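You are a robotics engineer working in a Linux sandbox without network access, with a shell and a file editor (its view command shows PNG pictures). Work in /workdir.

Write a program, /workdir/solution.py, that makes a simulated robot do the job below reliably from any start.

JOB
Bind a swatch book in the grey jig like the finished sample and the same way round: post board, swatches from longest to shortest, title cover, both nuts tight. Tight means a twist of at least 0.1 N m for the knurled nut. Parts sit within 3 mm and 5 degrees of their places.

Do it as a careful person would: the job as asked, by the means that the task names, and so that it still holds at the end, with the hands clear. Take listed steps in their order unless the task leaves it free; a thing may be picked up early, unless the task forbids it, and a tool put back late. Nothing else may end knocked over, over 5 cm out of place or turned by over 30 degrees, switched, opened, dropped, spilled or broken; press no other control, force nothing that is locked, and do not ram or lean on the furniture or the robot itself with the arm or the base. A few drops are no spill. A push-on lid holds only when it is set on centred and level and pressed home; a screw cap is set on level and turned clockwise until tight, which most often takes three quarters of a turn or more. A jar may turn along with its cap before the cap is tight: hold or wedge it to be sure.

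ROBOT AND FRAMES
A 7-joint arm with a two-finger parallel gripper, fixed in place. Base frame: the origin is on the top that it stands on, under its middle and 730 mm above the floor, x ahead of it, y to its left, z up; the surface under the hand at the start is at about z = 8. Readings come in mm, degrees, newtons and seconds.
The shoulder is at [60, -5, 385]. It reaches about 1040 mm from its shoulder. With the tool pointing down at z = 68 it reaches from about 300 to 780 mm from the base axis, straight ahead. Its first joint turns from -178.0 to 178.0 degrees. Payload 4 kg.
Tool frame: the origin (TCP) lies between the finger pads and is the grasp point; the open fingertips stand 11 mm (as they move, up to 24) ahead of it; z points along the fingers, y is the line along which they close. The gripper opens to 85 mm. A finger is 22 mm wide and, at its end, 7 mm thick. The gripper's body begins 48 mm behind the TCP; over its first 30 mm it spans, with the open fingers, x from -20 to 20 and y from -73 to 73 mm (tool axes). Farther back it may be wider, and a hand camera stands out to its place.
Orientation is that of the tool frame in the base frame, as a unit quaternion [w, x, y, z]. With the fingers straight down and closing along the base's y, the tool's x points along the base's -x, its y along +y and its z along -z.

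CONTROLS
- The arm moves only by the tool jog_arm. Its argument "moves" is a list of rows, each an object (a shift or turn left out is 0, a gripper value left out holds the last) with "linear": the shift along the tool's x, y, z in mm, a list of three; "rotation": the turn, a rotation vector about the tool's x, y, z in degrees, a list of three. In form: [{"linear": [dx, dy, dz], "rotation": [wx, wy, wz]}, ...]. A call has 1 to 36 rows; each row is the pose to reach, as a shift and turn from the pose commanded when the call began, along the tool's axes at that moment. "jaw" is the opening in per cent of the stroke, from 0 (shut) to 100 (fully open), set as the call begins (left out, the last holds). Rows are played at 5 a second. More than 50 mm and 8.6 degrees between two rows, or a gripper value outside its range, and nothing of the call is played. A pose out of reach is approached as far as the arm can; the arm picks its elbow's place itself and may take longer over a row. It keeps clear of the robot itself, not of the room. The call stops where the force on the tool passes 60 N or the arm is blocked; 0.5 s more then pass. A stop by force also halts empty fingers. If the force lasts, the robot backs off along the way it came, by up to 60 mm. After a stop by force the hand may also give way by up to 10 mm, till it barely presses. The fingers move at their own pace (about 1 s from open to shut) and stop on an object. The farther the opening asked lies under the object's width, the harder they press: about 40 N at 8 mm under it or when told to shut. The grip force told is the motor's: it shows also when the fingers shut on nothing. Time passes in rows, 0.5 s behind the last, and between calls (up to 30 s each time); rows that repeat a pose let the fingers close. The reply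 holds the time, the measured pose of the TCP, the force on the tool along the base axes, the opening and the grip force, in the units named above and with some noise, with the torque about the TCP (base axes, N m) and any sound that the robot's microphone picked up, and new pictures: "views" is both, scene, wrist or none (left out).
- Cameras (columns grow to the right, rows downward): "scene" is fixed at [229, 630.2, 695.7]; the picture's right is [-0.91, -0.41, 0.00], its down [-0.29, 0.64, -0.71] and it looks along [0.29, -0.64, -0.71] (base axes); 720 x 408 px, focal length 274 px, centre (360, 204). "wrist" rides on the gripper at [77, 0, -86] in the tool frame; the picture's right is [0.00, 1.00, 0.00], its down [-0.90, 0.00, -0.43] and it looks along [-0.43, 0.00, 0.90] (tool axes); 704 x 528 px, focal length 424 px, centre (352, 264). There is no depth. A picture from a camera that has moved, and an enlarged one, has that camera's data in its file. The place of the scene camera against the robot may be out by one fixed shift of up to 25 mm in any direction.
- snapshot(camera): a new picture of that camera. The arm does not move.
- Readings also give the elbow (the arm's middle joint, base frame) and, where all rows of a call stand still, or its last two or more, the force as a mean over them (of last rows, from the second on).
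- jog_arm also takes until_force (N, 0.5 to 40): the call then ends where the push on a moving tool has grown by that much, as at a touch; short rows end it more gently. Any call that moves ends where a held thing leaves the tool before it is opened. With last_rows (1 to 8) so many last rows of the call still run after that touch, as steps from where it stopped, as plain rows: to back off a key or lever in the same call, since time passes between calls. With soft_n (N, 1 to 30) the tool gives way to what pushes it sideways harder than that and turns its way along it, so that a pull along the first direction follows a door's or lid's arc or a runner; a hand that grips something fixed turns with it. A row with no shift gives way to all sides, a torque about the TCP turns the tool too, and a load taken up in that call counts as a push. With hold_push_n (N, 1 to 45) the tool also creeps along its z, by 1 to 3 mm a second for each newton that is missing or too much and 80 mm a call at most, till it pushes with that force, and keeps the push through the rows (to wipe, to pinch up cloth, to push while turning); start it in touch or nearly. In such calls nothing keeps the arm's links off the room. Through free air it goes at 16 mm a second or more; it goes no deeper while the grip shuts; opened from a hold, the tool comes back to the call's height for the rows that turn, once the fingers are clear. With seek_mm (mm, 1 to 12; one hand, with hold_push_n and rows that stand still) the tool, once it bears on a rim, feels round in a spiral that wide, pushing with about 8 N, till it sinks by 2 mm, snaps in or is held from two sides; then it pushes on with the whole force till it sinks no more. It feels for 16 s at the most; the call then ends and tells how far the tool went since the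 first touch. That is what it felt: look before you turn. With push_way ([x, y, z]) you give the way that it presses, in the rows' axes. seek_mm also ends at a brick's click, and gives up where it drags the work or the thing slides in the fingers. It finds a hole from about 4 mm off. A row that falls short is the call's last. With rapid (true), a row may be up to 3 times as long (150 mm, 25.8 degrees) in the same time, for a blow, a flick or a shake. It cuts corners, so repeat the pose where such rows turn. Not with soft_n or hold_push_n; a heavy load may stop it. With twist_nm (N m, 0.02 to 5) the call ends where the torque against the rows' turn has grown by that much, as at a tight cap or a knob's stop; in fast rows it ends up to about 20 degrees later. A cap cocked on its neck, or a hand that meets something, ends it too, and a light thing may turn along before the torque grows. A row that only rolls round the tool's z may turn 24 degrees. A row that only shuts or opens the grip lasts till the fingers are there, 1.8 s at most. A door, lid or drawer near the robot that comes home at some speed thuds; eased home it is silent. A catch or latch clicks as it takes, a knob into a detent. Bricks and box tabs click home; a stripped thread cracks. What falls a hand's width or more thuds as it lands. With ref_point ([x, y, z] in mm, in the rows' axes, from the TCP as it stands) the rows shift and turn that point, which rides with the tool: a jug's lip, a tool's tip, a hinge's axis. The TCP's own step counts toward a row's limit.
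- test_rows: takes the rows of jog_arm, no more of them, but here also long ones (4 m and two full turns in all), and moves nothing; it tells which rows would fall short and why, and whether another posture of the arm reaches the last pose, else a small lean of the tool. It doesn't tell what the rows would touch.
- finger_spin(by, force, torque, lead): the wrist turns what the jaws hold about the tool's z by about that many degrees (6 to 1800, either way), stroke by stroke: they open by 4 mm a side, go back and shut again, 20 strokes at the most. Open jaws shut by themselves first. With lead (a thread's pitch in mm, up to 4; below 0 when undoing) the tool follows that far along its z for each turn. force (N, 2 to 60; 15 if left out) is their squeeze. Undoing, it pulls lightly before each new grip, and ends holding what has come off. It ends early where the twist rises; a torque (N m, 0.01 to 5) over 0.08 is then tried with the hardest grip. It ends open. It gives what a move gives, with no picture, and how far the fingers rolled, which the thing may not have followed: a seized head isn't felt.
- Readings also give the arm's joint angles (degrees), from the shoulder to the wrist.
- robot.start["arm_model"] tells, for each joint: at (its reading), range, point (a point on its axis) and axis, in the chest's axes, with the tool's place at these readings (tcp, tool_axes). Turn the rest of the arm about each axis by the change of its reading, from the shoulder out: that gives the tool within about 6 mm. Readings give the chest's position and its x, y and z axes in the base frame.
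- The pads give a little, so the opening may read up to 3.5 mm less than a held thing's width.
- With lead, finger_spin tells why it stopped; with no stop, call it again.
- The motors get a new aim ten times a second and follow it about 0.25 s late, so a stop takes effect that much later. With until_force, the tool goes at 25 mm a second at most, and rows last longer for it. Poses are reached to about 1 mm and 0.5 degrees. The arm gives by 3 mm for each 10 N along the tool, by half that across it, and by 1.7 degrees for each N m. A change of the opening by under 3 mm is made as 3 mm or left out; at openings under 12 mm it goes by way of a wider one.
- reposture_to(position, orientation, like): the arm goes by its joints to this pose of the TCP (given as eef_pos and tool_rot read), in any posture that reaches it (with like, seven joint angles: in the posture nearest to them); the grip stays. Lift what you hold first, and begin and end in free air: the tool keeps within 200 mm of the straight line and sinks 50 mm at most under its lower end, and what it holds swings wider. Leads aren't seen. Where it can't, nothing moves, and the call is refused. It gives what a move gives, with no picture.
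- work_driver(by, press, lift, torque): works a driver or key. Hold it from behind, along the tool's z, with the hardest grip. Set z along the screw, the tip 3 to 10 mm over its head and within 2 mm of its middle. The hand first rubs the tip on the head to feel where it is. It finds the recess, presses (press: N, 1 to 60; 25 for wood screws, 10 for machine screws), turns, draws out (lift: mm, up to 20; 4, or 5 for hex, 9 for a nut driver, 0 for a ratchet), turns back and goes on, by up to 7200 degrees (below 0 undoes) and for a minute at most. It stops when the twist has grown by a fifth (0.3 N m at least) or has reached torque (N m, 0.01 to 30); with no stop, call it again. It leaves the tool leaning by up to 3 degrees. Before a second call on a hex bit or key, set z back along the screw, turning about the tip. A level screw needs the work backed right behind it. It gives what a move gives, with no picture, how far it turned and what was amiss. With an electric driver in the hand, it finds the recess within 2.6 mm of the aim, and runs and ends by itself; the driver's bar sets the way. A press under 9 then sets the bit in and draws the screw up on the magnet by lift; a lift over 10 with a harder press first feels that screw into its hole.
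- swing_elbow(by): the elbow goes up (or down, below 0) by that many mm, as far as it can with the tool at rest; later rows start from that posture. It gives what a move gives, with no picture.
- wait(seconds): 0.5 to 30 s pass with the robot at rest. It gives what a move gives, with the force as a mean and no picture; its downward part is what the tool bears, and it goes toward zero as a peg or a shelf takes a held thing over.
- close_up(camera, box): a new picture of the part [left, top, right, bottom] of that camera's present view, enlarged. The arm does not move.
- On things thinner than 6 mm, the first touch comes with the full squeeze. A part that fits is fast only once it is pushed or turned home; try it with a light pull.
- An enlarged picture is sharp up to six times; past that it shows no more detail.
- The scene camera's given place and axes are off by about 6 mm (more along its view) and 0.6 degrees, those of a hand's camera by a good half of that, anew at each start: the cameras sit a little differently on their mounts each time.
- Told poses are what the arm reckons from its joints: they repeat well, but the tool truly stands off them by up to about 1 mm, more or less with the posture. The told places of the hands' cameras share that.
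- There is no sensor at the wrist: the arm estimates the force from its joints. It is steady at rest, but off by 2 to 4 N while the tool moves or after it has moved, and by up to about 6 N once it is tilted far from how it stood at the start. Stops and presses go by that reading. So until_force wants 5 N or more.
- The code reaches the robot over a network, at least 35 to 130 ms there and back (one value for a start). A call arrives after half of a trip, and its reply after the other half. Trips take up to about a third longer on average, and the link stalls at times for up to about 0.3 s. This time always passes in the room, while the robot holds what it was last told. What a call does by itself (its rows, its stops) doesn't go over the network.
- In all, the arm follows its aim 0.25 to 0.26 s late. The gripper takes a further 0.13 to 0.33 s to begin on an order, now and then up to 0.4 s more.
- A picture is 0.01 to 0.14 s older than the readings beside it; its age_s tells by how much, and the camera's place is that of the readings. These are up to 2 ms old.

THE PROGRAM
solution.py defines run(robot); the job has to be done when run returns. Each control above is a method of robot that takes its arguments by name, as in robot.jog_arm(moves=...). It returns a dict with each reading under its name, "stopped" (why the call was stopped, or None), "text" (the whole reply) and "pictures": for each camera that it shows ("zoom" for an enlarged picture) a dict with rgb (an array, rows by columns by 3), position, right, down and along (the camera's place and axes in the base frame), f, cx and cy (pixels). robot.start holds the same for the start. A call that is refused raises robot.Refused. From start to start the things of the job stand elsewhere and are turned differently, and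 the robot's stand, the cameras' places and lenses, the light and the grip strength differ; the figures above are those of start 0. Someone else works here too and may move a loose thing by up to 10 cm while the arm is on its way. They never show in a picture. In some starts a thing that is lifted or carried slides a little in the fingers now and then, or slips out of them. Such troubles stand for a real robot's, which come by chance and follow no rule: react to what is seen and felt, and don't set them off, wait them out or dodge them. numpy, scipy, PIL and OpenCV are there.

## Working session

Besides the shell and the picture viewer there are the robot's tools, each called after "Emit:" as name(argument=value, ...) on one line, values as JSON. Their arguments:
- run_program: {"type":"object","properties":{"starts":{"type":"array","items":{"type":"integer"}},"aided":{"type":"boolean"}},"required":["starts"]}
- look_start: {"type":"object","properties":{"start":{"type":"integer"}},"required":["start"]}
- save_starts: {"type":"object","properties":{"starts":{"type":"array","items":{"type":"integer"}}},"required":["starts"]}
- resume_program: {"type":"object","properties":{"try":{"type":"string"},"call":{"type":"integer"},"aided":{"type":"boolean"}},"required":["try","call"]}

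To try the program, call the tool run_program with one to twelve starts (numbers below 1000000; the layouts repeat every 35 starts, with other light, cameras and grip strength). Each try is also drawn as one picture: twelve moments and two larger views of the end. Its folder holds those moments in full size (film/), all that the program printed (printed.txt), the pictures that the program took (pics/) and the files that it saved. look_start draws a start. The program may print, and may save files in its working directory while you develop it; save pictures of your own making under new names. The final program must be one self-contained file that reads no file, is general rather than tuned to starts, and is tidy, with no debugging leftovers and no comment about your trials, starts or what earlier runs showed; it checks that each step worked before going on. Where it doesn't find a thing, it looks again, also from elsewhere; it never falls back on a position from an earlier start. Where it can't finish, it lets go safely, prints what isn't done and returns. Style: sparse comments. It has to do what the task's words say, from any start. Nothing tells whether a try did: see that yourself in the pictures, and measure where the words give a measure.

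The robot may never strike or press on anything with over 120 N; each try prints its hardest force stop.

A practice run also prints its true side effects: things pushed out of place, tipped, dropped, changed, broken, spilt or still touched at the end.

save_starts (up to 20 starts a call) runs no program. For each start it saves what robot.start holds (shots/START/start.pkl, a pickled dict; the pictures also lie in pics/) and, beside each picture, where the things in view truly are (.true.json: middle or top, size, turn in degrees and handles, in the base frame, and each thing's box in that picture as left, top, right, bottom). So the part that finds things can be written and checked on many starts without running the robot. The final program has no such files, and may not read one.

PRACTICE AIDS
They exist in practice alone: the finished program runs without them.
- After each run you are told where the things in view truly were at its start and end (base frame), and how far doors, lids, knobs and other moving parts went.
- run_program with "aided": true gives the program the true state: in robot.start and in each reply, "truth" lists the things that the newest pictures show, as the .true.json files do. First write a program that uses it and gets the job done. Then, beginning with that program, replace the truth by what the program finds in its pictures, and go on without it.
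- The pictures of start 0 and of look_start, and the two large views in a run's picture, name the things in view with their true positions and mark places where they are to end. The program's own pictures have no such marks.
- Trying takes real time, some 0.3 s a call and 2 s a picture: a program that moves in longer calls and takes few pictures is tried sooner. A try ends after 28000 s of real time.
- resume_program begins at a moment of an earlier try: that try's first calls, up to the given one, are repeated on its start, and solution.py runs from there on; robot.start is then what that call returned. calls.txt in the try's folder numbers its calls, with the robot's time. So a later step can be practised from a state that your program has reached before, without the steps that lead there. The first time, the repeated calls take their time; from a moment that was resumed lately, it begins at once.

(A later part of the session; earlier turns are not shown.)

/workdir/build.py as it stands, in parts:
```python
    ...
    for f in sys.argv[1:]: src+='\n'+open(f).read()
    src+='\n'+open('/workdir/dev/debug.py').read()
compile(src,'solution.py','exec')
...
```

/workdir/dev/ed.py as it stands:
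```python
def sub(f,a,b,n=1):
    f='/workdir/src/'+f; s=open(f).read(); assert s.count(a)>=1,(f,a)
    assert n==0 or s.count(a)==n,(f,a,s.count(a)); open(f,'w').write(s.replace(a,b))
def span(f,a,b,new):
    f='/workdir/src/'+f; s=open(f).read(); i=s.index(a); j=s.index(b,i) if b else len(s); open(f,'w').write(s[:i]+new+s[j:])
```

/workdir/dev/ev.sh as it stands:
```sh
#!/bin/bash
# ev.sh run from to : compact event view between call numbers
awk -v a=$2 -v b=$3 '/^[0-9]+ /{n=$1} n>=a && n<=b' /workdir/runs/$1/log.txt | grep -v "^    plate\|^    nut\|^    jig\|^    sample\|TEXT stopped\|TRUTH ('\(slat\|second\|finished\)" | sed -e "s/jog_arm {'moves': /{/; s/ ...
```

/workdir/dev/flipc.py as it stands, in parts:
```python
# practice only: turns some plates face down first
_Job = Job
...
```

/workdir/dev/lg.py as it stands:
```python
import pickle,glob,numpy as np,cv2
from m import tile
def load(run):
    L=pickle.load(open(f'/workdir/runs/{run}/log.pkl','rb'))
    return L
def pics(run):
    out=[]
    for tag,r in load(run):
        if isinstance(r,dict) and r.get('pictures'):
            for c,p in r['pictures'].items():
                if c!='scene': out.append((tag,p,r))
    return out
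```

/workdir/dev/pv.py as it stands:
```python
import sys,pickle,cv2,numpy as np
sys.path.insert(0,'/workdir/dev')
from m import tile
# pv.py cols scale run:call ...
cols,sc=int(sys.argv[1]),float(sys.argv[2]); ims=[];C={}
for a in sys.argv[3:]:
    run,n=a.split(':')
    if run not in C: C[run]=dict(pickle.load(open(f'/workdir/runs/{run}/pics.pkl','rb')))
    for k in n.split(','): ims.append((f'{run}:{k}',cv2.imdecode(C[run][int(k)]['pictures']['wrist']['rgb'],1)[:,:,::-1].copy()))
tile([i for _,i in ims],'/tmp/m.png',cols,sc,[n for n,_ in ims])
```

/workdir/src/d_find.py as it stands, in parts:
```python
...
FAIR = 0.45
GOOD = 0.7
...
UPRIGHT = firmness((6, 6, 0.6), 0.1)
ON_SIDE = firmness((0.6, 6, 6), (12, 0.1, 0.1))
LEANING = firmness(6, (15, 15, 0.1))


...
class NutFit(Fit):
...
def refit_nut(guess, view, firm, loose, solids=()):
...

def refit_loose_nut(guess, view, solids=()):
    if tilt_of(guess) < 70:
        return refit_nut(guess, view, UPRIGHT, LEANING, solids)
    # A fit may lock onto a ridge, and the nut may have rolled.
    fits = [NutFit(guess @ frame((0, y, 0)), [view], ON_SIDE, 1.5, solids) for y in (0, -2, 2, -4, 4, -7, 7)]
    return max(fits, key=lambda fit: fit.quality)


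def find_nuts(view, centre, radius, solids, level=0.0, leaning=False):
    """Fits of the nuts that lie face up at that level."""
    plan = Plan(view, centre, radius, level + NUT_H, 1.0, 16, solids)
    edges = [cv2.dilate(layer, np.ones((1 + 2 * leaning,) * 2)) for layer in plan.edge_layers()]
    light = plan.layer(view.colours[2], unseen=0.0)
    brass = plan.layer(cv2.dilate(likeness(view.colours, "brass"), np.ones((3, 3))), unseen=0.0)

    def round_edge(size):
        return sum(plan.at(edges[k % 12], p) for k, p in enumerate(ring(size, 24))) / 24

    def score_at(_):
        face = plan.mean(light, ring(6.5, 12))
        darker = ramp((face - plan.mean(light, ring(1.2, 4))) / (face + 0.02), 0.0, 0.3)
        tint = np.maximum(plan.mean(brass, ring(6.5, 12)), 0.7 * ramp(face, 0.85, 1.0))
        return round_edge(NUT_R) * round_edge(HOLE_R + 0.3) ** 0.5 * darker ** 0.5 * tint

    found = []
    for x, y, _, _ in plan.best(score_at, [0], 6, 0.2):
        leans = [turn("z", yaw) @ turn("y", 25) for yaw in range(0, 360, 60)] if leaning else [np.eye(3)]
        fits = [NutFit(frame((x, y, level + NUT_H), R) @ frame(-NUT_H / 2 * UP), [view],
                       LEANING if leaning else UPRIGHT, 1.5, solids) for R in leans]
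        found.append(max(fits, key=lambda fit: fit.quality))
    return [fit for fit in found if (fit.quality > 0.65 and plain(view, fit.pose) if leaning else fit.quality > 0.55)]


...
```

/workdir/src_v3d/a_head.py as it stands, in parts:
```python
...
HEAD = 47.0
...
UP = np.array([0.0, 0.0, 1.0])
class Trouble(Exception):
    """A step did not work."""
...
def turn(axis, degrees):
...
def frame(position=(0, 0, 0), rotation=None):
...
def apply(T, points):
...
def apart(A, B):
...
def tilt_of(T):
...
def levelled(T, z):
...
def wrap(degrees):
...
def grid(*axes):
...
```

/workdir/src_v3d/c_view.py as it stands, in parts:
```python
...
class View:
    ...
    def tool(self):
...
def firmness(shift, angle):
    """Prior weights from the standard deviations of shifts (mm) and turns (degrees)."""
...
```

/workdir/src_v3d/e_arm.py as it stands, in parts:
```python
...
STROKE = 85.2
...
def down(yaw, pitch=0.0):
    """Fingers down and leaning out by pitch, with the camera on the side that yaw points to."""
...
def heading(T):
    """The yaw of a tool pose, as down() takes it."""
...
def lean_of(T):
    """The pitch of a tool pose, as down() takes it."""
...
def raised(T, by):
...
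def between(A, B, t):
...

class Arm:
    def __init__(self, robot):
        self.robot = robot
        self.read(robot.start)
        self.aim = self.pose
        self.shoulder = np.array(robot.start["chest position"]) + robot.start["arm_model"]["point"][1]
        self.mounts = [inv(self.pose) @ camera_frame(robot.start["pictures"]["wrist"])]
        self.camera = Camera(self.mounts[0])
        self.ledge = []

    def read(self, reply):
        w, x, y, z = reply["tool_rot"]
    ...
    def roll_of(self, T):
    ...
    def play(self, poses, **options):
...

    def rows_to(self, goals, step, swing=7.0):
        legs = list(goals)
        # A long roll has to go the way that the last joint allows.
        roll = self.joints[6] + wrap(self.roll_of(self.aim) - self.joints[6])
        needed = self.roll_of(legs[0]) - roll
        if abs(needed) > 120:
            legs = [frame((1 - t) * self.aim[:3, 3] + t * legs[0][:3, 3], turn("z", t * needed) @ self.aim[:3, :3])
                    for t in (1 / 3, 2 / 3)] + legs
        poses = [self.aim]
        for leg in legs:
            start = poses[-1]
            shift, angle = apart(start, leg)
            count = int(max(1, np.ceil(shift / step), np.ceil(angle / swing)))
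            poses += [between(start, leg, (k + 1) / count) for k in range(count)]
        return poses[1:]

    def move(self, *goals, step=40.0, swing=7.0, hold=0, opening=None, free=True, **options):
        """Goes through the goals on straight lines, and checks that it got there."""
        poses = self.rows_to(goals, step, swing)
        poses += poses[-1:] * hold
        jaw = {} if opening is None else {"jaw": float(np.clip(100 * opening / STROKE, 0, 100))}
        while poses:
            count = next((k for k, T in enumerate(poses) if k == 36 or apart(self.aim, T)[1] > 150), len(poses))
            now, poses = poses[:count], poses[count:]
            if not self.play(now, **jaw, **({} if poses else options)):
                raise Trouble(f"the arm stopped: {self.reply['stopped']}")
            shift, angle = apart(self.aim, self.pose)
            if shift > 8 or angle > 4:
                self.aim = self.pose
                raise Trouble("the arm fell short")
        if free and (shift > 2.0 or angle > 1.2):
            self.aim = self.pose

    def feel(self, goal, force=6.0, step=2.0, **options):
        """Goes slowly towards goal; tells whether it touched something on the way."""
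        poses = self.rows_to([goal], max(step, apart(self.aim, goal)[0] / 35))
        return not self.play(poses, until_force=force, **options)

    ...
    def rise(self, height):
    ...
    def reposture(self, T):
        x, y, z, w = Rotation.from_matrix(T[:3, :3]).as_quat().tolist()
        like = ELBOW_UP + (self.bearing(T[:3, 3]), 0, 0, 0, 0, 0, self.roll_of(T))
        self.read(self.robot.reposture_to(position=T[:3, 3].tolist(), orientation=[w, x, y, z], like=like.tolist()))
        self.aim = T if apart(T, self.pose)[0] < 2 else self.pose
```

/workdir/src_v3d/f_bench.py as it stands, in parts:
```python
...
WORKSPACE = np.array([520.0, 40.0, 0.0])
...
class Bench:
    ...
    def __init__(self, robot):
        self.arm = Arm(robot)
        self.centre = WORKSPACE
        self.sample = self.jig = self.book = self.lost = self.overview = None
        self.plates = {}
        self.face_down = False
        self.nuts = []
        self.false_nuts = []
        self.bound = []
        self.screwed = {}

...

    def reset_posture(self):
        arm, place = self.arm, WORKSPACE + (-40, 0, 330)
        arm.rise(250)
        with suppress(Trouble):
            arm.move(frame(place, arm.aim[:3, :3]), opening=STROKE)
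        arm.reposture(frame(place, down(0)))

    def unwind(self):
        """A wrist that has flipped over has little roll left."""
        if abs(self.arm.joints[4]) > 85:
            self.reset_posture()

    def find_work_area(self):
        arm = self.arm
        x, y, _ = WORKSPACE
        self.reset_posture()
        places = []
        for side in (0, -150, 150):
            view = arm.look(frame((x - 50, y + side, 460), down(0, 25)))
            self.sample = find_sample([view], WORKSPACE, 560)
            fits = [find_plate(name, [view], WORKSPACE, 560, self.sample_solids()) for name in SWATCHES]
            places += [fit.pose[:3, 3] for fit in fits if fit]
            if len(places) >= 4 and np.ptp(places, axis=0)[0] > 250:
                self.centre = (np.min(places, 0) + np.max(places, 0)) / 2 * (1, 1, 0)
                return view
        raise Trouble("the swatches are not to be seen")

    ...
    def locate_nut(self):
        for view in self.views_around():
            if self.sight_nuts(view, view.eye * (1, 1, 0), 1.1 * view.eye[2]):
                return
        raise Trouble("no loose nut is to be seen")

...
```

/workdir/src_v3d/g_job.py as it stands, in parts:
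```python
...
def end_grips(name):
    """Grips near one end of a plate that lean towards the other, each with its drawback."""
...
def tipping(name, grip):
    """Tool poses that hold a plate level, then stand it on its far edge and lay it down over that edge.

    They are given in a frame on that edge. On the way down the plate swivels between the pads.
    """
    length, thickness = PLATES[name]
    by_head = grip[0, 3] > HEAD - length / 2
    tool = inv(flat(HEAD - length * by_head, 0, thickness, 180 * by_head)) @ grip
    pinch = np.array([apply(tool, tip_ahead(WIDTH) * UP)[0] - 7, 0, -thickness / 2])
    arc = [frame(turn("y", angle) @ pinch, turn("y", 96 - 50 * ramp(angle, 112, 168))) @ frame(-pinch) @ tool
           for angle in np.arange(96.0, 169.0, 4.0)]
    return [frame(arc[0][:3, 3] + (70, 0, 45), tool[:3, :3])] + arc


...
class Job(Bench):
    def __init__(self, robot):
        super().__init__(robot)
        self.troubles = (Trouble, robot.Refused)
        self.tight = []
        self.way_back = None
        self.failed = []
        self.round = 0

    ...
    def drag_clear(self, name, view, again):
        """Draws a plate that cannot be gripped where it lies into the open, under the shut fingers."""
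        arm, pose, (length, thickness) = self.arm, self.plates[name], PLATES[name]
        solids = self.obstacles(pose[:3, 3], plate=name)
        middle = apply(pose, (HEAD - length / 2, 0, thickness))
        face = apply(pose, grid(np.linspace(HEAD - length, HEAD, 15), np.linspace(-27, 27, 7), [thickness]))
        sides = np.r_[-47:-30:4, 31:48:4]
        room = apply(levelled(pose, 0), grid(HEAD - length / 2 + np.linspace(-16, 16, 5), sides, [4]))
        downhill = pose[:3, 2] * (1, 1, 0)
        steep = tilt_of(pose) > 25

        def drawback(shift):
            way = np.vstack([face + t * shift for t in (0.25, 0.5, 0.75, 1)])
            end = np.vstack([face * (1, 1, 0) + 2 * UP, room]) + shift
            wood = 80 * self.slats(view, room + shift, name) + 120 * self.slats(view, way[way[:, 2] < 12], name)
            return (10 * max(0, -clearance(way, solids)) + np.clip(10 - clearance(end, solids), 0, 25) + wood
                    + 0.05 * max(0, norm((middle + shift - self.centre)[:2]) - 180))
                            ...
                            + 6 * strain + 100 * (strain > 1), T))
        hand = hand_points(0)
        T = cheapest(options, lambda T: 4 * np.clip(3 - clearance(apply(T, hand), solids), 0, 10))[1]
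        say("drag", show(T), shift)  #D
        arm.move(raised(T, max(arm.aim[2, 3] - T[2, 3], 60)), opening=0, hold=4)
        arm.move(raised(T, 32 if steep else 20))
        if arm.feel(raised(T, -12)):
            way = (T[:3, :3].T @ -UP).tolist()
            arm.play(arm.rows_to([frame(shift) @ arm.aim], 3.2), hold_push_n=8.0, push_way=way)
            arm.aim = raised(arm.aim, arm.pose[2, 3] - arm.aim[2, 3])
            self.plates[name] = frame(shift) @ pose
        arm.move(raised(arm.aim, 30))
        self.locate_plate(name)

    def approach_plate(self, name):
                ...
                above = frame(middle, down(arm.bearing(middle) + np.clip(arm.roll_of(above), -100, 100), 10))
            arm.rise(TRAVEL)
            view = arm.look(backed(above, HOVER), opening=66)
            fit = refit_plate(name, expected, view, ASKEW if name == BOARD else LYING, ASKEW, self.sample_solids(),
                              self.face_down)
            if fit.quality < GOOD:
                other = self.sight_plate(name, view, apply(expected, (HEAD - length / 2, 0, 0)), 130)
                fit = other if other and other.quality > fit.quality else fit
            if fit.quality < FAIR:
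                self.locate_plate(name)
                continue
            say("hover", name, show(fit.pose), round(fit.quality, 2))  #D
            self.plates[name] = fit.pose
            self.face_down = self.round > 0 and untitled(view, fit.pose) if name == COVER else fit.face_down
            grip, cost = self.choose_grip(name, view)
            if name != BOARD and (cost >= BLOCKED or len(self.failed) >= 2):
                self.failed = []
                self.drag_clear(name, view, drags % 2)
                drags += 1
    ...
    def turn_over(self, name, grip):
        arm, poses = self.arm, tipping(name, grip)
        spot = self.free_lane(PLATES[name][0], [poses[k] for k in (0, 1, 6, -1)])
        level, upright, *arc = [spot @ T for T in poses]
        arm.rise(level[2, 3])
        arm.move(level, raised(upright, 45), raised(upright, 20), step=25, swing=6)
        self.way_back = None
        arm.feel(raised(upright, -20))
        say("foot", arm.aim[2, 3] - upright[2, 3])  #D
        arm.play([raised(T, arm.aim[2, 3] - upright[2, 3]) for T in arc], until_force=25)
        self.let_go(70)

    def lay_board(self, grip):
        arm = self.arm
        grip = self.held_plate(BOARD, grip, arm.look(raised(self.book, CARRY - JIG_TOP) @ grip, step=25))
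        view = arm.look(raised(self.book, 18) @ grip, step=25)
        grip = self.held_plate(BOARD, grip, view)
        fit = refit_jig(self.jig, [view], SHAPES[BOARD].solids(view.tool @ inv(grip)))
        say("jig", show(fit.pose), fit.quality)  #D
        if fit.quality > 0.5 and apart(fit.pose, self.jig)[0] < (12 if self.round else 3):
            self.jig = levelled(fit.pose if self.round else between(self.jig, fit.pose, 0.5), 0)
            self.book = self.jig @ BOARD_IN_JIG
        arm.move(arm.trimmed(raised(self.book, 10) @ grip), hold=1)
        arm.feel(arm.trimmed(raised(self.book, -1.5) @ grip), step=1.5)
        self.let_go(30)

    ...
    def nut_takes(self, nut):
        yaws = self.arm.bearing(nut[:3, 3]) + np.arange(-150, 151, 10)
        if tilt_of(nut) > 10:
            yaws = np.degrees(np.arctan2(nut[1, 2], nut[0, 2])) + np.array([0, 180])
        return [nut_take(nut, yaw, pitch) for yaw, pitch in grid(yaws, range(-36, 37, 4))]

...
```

View /tmp/m.png

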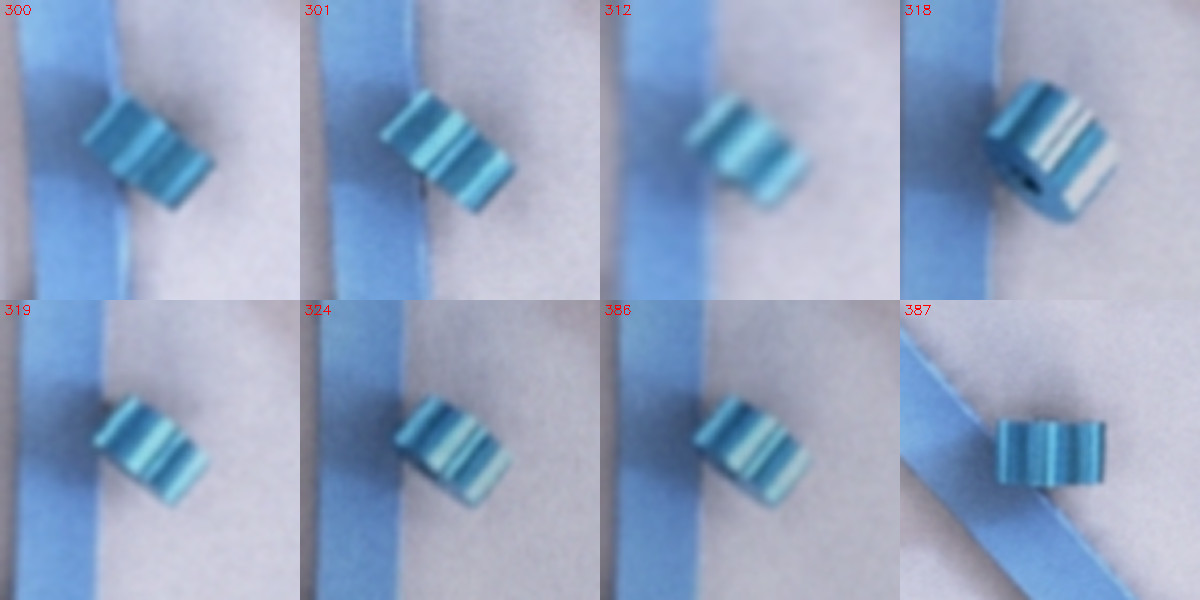

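```bash
cd /workdir/dev && cat > /tmp/e1.py <<'E'
import sys; sys.path.insert(0,'/workdir/dev')
from ed import *
# arm
span('e_arm.py','    def rows_to(self','    def move(self','''    def rows_to(self, goals, step, swing=7.0):
        legs = list(goals)
        roll, wanted = self.roll_of(self.aim), self.roll_of(legs[0])
        if abs(roll) > 150:
            roll = self.joints[6] + wrap(roll - self.joints[6])
        # A long roll has to go the way that the last joint allows.
        if abs(wanted - roll) > 120 and abs(wanted) < 160:
            legs = [frame((1 - t) * self.aim[:3, 3] + t * legs[0][:3, 3], turn("z", t * (wanted - roll)) @ self.aim[:3, :3])
                    for t in (1 / 3, 2 / 3)] + legs
        return [T for A, B in zip([self.aim] + legs, legs) for T in steps(A, B, step, swing)]

''')
sub('e_arm.py','''class Arm:
''','''def steps(A, B, step, swing=7.0):
    shift, angle = apart(A, B)
    count = int(max(1, np.ceil(shift / step), np.ceil(angle / swing)))
    return [between(A, B, (k + 1) / count) for k in range(count)]


class Arm:
''')
sub('e_arm.py','''        poses = self.rows_to([goal], max(step, apart(self.aim, goal)[0] / 35))
''','''        poses = steps(self.aim, goal, max(step, apart(self.aim, goal)[0] / 35))
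''')
sub('e_arm.py','''                self.aim = self.pose
                raise Trouble("the arm fell short")''','''                self.aim, self.cramped = self.pose, True
                raise Trouble("the arm fell short")''')
sub('e_arm.py','''        self.ledge = []
''','''        self.ledge = []
        self.cramped = False
''')
sub('e_arm.py','''        self.aim = T if apart(T, self.pose)[0] < 2 else self.pose
''','''        self.aim = T if apart(T, self.pose)[0] < 2 else self.pose
        self.cramped = False
''')
span('f_bench.py','    def reset_posture','    def find_work_area','''    def reset_posture(self):
        arm, place = self.arm, WORKSPACE + (-40, 0, 330)
        with suppress(Trouble):
            arm.rise(250)
        with suppress(Trouble):
            arm.move(frame(place, arm.aim[:3, :3]), opening=STROKE)
        arm.reposture(frame(place, down(0)))

    def unwind(self):
        """A wrist that has flipped over has little roll left."""
        if self.arm.cramped or abs(self.arm.joints[4]) > 85:
            self.reset_posture()

''')
sub('g_job.py','''arm.play(arm.rows_to([frame(shift) @ arm.aim], 3.2), hold_push_n''','''arm.play(steps(arm.aim, frame(shift) @ arm.aim, 3.2), hold_push_n''')
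# turning over
sub('g_job.py','''    """Tool poses that hold a plate level, then stand it on its far edge and lay it down over that edge.
''','''    """Tool poses that bring a plate up to stand on its far edge, and lay it down over that edge.
''')
sub('g_job.py','''    return [frame(arc[0][:3, 3] + (70, 0, 45), tool[:3, :3])] + arc
''','''    return [frame(arc[0][:3, 3] + (40, 0, 50), down(heading(tool)))] + arc
''')
sub('g_job.py','''        level, upright, *arc = [spot @ T for T in poses]
        arm.rise(level[2, 3])
        arm.move(level, raised(upright, 45), raised(upright, 20), step=25, swing=6)
''','''        above, upright, *arc = [spot @ T for T in poses]
        arm.rise(above[2, 3])
        arm.move(frame(arm.aim[:3, 3], down(heading(arm.aim))), swing=6)
        arm.move(above, raised(upright, 45), raised(upright, 20), step=25, swing=6)
''')
# nuts
span('d_find.py','def refit_loose_nut','def find_nuts','''def refit_loose_nut(guess, view, solids=()):
    if tilt_of(guess) < 70:
        return refit_nut(guess, view, UPRIGHT, LEANING, solids)
    # A fit may lock onto a ridge, and the nut may have rolled or be propped up.
    best = max((NutFit(guess @ frame((0, y, 0)), [view], ON_SIDE, 1.5, solids) for y in (0, -2, 2, -4, 4, -7, 7)),
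               key=lambda fit: fit.quality)
    if best.quality < 0.8:
        lying = frame(guess[:3, 3] + UP, turn("z", axis_yaw(guess)))
        propped = max((NutFit(lying @ frame((0, y, 0), turn("y", tilt)), [view], PROPPED, 1.5, solids)
                       for y, tilt in grid([0, -3, 3], [60, 75, 105, 120])), key=lambda fit: fit.quality)
        best = propped if propped.quality > max(best.quality + 0.1, GOOD) else best
    return best


''')
sub('d_find.py','''LEANING = firmness(6, (15, 15, 0.1))
''','''PROPPED = firmness((0.8, 6, 6), (12, 8, 0.1))
LEANING = firmness(6, (15, 15, 0.1))


def axis_yaw(nut):
    return np.degrees(np.arctan2(nut[1, 2], nut[0, 2]))
''')
sub('g_job.py','''np.degrees(np.arctan2(nut[1, 2], nut[0, 2]))''','axis_yaw(nut)',2)
sub('g_job.py','''        self.false_nuts = []
        if self.round''','''        if self.round''')
sub('g_job.py','''        if fit.quality < FAIR:
            raise Trouble("the nut has moved")''','''        if fit.quality < FAIR:
            self.false_nuts.append(nut[:3, 3])
            raise Trouble("the nut has moved")''')
sub('f_bench.py','''        raise Trouble("no loose nut is to be seen")''','''        self.false_nuts = []
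        raise Trouble("no loose nut is to be seen")''')
E
python3 /tmp/e1.py && cd /workdir && python3 build.py && cd dev && python3 t_sight.py 022_start0:300-330-1
```

```text
2112 lines
300 eye 328 [([502, 181, 11], 105)] [' d8 t75'] 4.8s
301 eye 329 [([502, 181, 11], 105)] [' d0 t77', 'FALSE[491.  37.  34.] d146 t36'] 5.5s
302 eye 243 [] [] 6.2s
304 eye 162 [] [] 0.9s
307 eye 195 [([502, 181, 11], 105)] [' d0 t74'] 4.7s
308 eye 196 [([502, 181, 11], 105)] [] 5.8s
310 eye 329 [([502, 181, 11], 105)] [' d0 t72'] 5.2s
311 eye 329 [([502, 181, 11], 105)] [' d0 t76'] 5.7s
312 eye 547 [([502, 181, 11], 105)] [] 4.8s
313 eye 406 [([502, 181, 11], 105)] [] 6.7s
314 eye 343 [([502, 181, 11], 105)] [] 7.7s
315 eye 343 [] [] 6.7s
316 eye 335 [([502, 181, 11], 105)] [] 4.6s
317 eye 323 [([502, 181, 11], 105)] [] 5.1s
318 eye 323 [([502, 181, 11], 105)] [] 4.7s
319 eye 334 [([502, 181, 11], 105)] [' d1 t76'] 5.4s
321 eye 196 [([502, 181, 11], 105)] [' d10 t72'] 2.4s
322 eye 197 [([502, 181, 11], 105)] [] 3.3s
324 eye 329 [([502, 181, 11], 105)] [' d1 t75'] 5.4s
325 eye 329 [([502, 181, 11], 105)] [] 5.2s
326 eye 547 [([502, 181, 11], 105)] [] 3.6s
327 eye 407 [([502, 181, 11], 105)] [] 4.4s
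328 eye 344 [([502, 181, 11], 105)] [] 5.5s
329 eye 344 [] [] 5.4s
330 eye 336 [([502, 181, 11], 105)] [] 4.1s
```

```bash
cd /workdir && bash dev/ev.sh 022_start11 175 192 | head -60; cat runs/022_start11/printed.txt | tail -5; python3 dev/pv.py 2 1 022_start11:179,185
```

```text
175 {3, jaw: 56.9} [563.9, 139.8, 90.1] F [0.7, 0.3, 0.6] w 48.0 0.0 
## TROUBLE ('orange swatch',) the arm stopped: INJECTED the held thing left the tool
176 {3} [565.4, 140.2, 110.1] F [1.4, 0.4, -1] w 48.0 0.0 
177 {1} [565.4, 140.2, 134.8] F [-0.3, -1, -1] w 48.0 0.1 
178 {6, jaw: 100, V} [544.3, 140.5, 230] F [1.5, 1.3, -2.1] w 85.1 0.0 
 T ('paper swatch', (124, 54, 4)) ([541, 190, 17], -180, 33, [0, 33])
## grip orange swatch [-15. 0. 18.99 180. 0. 0. ] 52.2
179 {6, jaw: 77.5, V} [520.5, 199, 154.9] F [-0.5, -1.6, 0.2] w 65.9 0.0 
## hover orange swatch [557.23 188.03 14.93 -33.23 0.01 0.35] 0.95
## grip orange swatch [-15. 0. 18.99 180. 0. 0. ] 92.9
## drag [542.28 180.37 48.95 180. 0. -8.92] [55. 95.26 0. ]
180 {6, jaw: 0.0} [542.5, 180.9, 154.8] F [-0.6, 0.7, 0.6] w 0.0 33.5 
181 {2} [543.3, 180.6, 81.2] F [1.4, -1.2, 0.2] w 0.0 32.6 
182 {22, uf: 6.0} [543.4, 181.2, 52.7] F [2, 0.4, -1.5] w 0.0 32.9 stopped in row 17: force
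183 {35, 'hold_push_n': 8} [556, 202.3, 35.4] F [1.2, 0.9, 1.6] w 1.9 0.2 stopped in row 9: the force on the tool passed its limit at 60 N (the readin
 TEXT stops so far: 1, the hardest at 60 N | stopped in row 9: the force on the tool passed its limit at 60 N (the readings are from after the stop)
184 {1} [555, 202.2, 64.7] F [0.1, -0.4, -0.8] w 0.0 0.0 
 TEXT stops so far: 1, the hardest at 60 N
185 {3} [554.8, 202.2, 134.2] F [1.2, 2.5, -0.1] w 0.0 0.0 
 TEXT stops so far: 1, the hardest at 60 N
186 {7, jaw: 100, V} [591.7, 283.7, 228.4] F [2, -0.7, 0.9] w 85.1 0.0 
 TEXT stops so far: 1, the hardest at 60 N
 T ('post board', (174, 54, 46)) ([530, 140, 31], 180, 0, [8, 54])
 T ('paper swatch', (154, 54, 4)) ([541, 141, 18], 179, 0, [16, 20])
 T ('paper swatch', (124, 54, 4)) ([571, 245, 4], 149, 2, [0, 9])
## grip orange swatch [-15. 0. 18.99 180. 0. 0. ] 0.7
187 {8, jaw: 77.5, V} [571.1, 244.2, 145.9] F [1.3, 0.7, 2.3] w 66.4 0.0 
 TEXT stops so far: 1, the hardest at 60 N
## hover orange swatch [585.1 236.32 2.96 0.73 0.57 -31.25] 0.92
## grip orange swatch [-15. 0. 18.99 180. 0. 0. ] 0.7
188 {7, jaw: 77.5, V} [570.4, 243.3, 43.5] F [1.2, 0, 1] w 66.4 0.1 
 TEXT stops so far: 1, the hardest at 60 N
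## close orange swatch [585.06 236.34 1.76 1.02 1.38 -31.31] 0.8
189 {1} [572.9, 242.5, 34.5] F [0.9, 0.2, 1.9] w 66.4 0.1 
 TEXT stops so far: 1, the hardest at 60 N
190 {6, uf: 6.0} [573.3, 244, 18.4] F [1.9, 1, 2.5] w 66.4 0.3 
 TEXT stops so far: 1, the hardest at 60 N
191 {1} [572.9, 243.7, 21.9] F [2.1, 1.4, -0.5] w 66.4 0.0 
 TEXT stops so far: 1, the hardest at 60 N
192 {5, jaw: 56.9} [572.9, 243.7, 21.8] F [2.2, 1.4, -0.5] w 54.1 19.7 
 TEXT stops so far: 1, the hardest at 60 N
The swatch book is bound and both nuts are tight.Traceback (most recent call last):
  File "/workdir/dev/pv.py", line 9, in <module>
    for k in n.split(','): ims.append((f'{run}:{k}',cv2.imdecode(C[run][int(k)]['pictures']['wrist']['rgb'],1)[:,:,::-1].copy()))
                                                                 ~~~~~~^^^^^^^^
KeyError: 185
```

View /tmp/m.png

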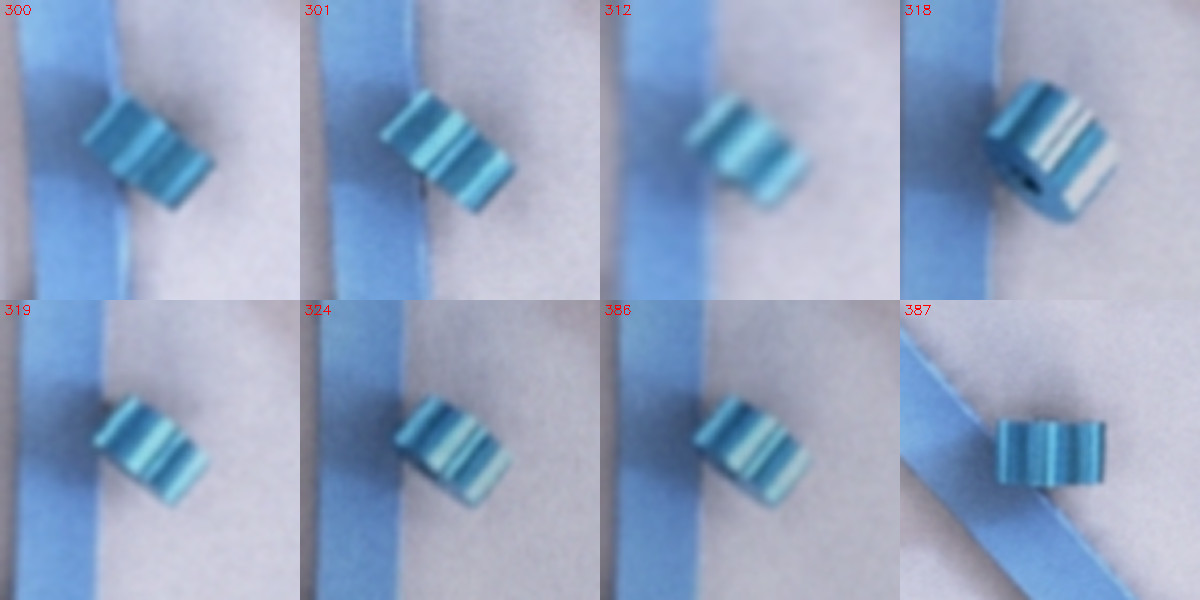

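```bash
cd /workdir/dev && cat > /tmp/e2.py <<'E'
import sys; sys.path.insert(0,'/workdir/dev')
from ed import *
sub('g_job.py','''        room = apply(levelled(pose, 0), grid(HEAD - length / 2 + np.linspace(-16, 16, 5), sides, [4]))
''','''        stretch = length / 2 if self.face_down else 16
        room = apply(levelled(pose, 0), grid(HEAD - length / 2 + np.linspace(-stretch, stretch, 7), sides, [4]))
''')
sub('g_job.py','''self.troubles = (Trouble, robot.Refused)''','''self.troubles = (Trouble, robot.Refused, ValueError, cv2.error)''')
E
python3 /tmp/e2.py && cd /workdir && sed -i 's/seed=5/seed=6/' dev/faults.py && python3 build.py dev/faults.py dev/flipc.py && cd dev && python3 t_lane.py 2>&1 | tail -12; cat t_lane.py
```

```text
2177 lines
from lib import *
def say(*a): print('     ',*a)
class A(Arm):
    def __init__(s): s.shoulder=np.array([60,-5,385.]); s.ledge=[]
class B(Job):
    def __init__(s): s.arm=A()
for run in sys.argv[1:]:
    P,view,jig,sample,log=load_run(run)
    s=B(); s.sample=sample; s.jig=levelled(jig,0); s.book=s.jig@BOARD_IN_JIG; s.screwed={}; s.overview=view(sorted(P)[1])
    m=re.search(r'## ledge \[\(array\(\[(.*?)\]\), np.float64\((.*?)\)',log)
    if m:
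        c=np.array(m.group(1).split(','),float); T=flat(*c[:3],c[5]); z=float(m.group(2))+2
        s.arm.ledge=[(T, (-1, -2e3, z - 2), (500, 2e3, z + 40)), (T, (90, -2e3, 0), (500, 2e3, 900))]
    allp={k:flat(*np.array(re.search('## '+k+r' \[(.*?)\]',log).group(1).split(),float)[[0,1,2,5]]) for k in PLATES if re.search('## '+k+r' .(.*?)',log)}
    s.nuts=[frame(np.array(x.split(','),float)) for x in re.findall(r'array\(\[(.*?)\]\)',re.search(r'nuts (\[.*)',log).group(1))]
    print(run,show(jig),len(s.arm.ledge))
    for k in (1,4,8):
        name=list(PLATES)[k]; s.bound=list(PLATES)[:k]; s.plates={n:allp[n] for n in list(PLATES)[k+1:] if n in allp}
        for g in (2,3):
            grip=end_grips(name)[g][0]; poses=tipping(name,grip); t=time.time()
            spot=s.free_lane(PLATES[name][0],[poses[k] for k in (0,1,6,-1)]); print(name,round(lean_of(grip)),NOTES[-1][2:])
```

```bash
cd /workdir/dev && python3 t_lane.py 022_start1 022_start2 2>&1 | tail -16; python3 - <<'E'
from lib import *
for g in (0,1,2,3):
    grip=end_grips(COVER)[g][0]; P=tipping(COVER,grip)
    print(round(lean_of(grip)), [(np.round(T[:3,3]),round(heading(T)),round(lean_of(T))) for T in (P[0],P[1],P[-1])])
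E
```

```text
022_start1 [530.38 139.62  -0.3    0.19   0.19  -0.04] 2
purple swatch 29 (array([354.78, 343.49,   0.  ,   0.  ,   0.  , -64.27]), np.float64(4.0))
purple swatch -29 (array([611.24, 235.98,   0.  ,   0.  ,   0.  , 170.43]), np.float64(2.2))
yellow swatch 29 (array([501.04, 225.77,   0.  ,   0.  ,   0.  , 139.13]), np.float64(3.1))
yellow swatch -29 (array([596.45, 238.48,   0.  ,   0.  ,   0.  , 170.43]), np.float64(2.2))
title cover 29 (array([569.68, 226.77,   0.  ,   0.  ,   0.  , 114.25]), np.float64(2.6))
title cover -29 (array([576.73, 241.8 ,   0.  ,   0.  ,   0.  , 170.43]), np.float64(2.2))
022_start2 [530.56 139.99  -0.    -0.01  -0.07   0.02] 2
purple swatch 29 (array([437.31, 202.62,   0.  ,   0.  ,   0.  , 124.76]), np.float64(3.8))
purple swatch -29 (array([ 631.67,  262.06,    0.  ,    0.  ,    0.  , -171.53]), np.float64(2.8))
yellow swatch 29 (array([447.16, 213.87,   0.  ,   0.  ,   0.  , 123.11]), np.float64(3.5))
yellow swatch -29 (array([656.01, 235.68,   0.  ,   0.  ,   0.  , 167.67]), np.float64(2.5))
title cover 29 (array([453.73, 209.1 ,   0.  ,   0.  ,   0.  , 119.53]), np.float64(3.0))
title cover -29 (array([636.48, 239.95,   0.  ,   0.  ,   0.  , 167.67]), np.float64(2.6))
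24 [(array([ 67.,   0., 130.]), 0, 0), (array([27.,  0., 80.]), 0, -72), (array([92.,  0., 33.]), 0, -22)]
-24 [(array([ 67.,   0., 130.]), 180, 0), (array([27.,  0., 80.]), -180, 72), (array([92.,  0., 33.]), 180, 22)]
29 [(array([ 67.,   0., 131.]), 0, 0), (array([27.,  0., 81.]), 0, -67), (array([91.,  0., 34.]), 0, -17)]
-29 [(array([ 67.,   0., 131.]), 180, 0), (array([27.,  0., 81.]), -180, 67), (array([91.,  0., 34.]), 180, 17)]
```

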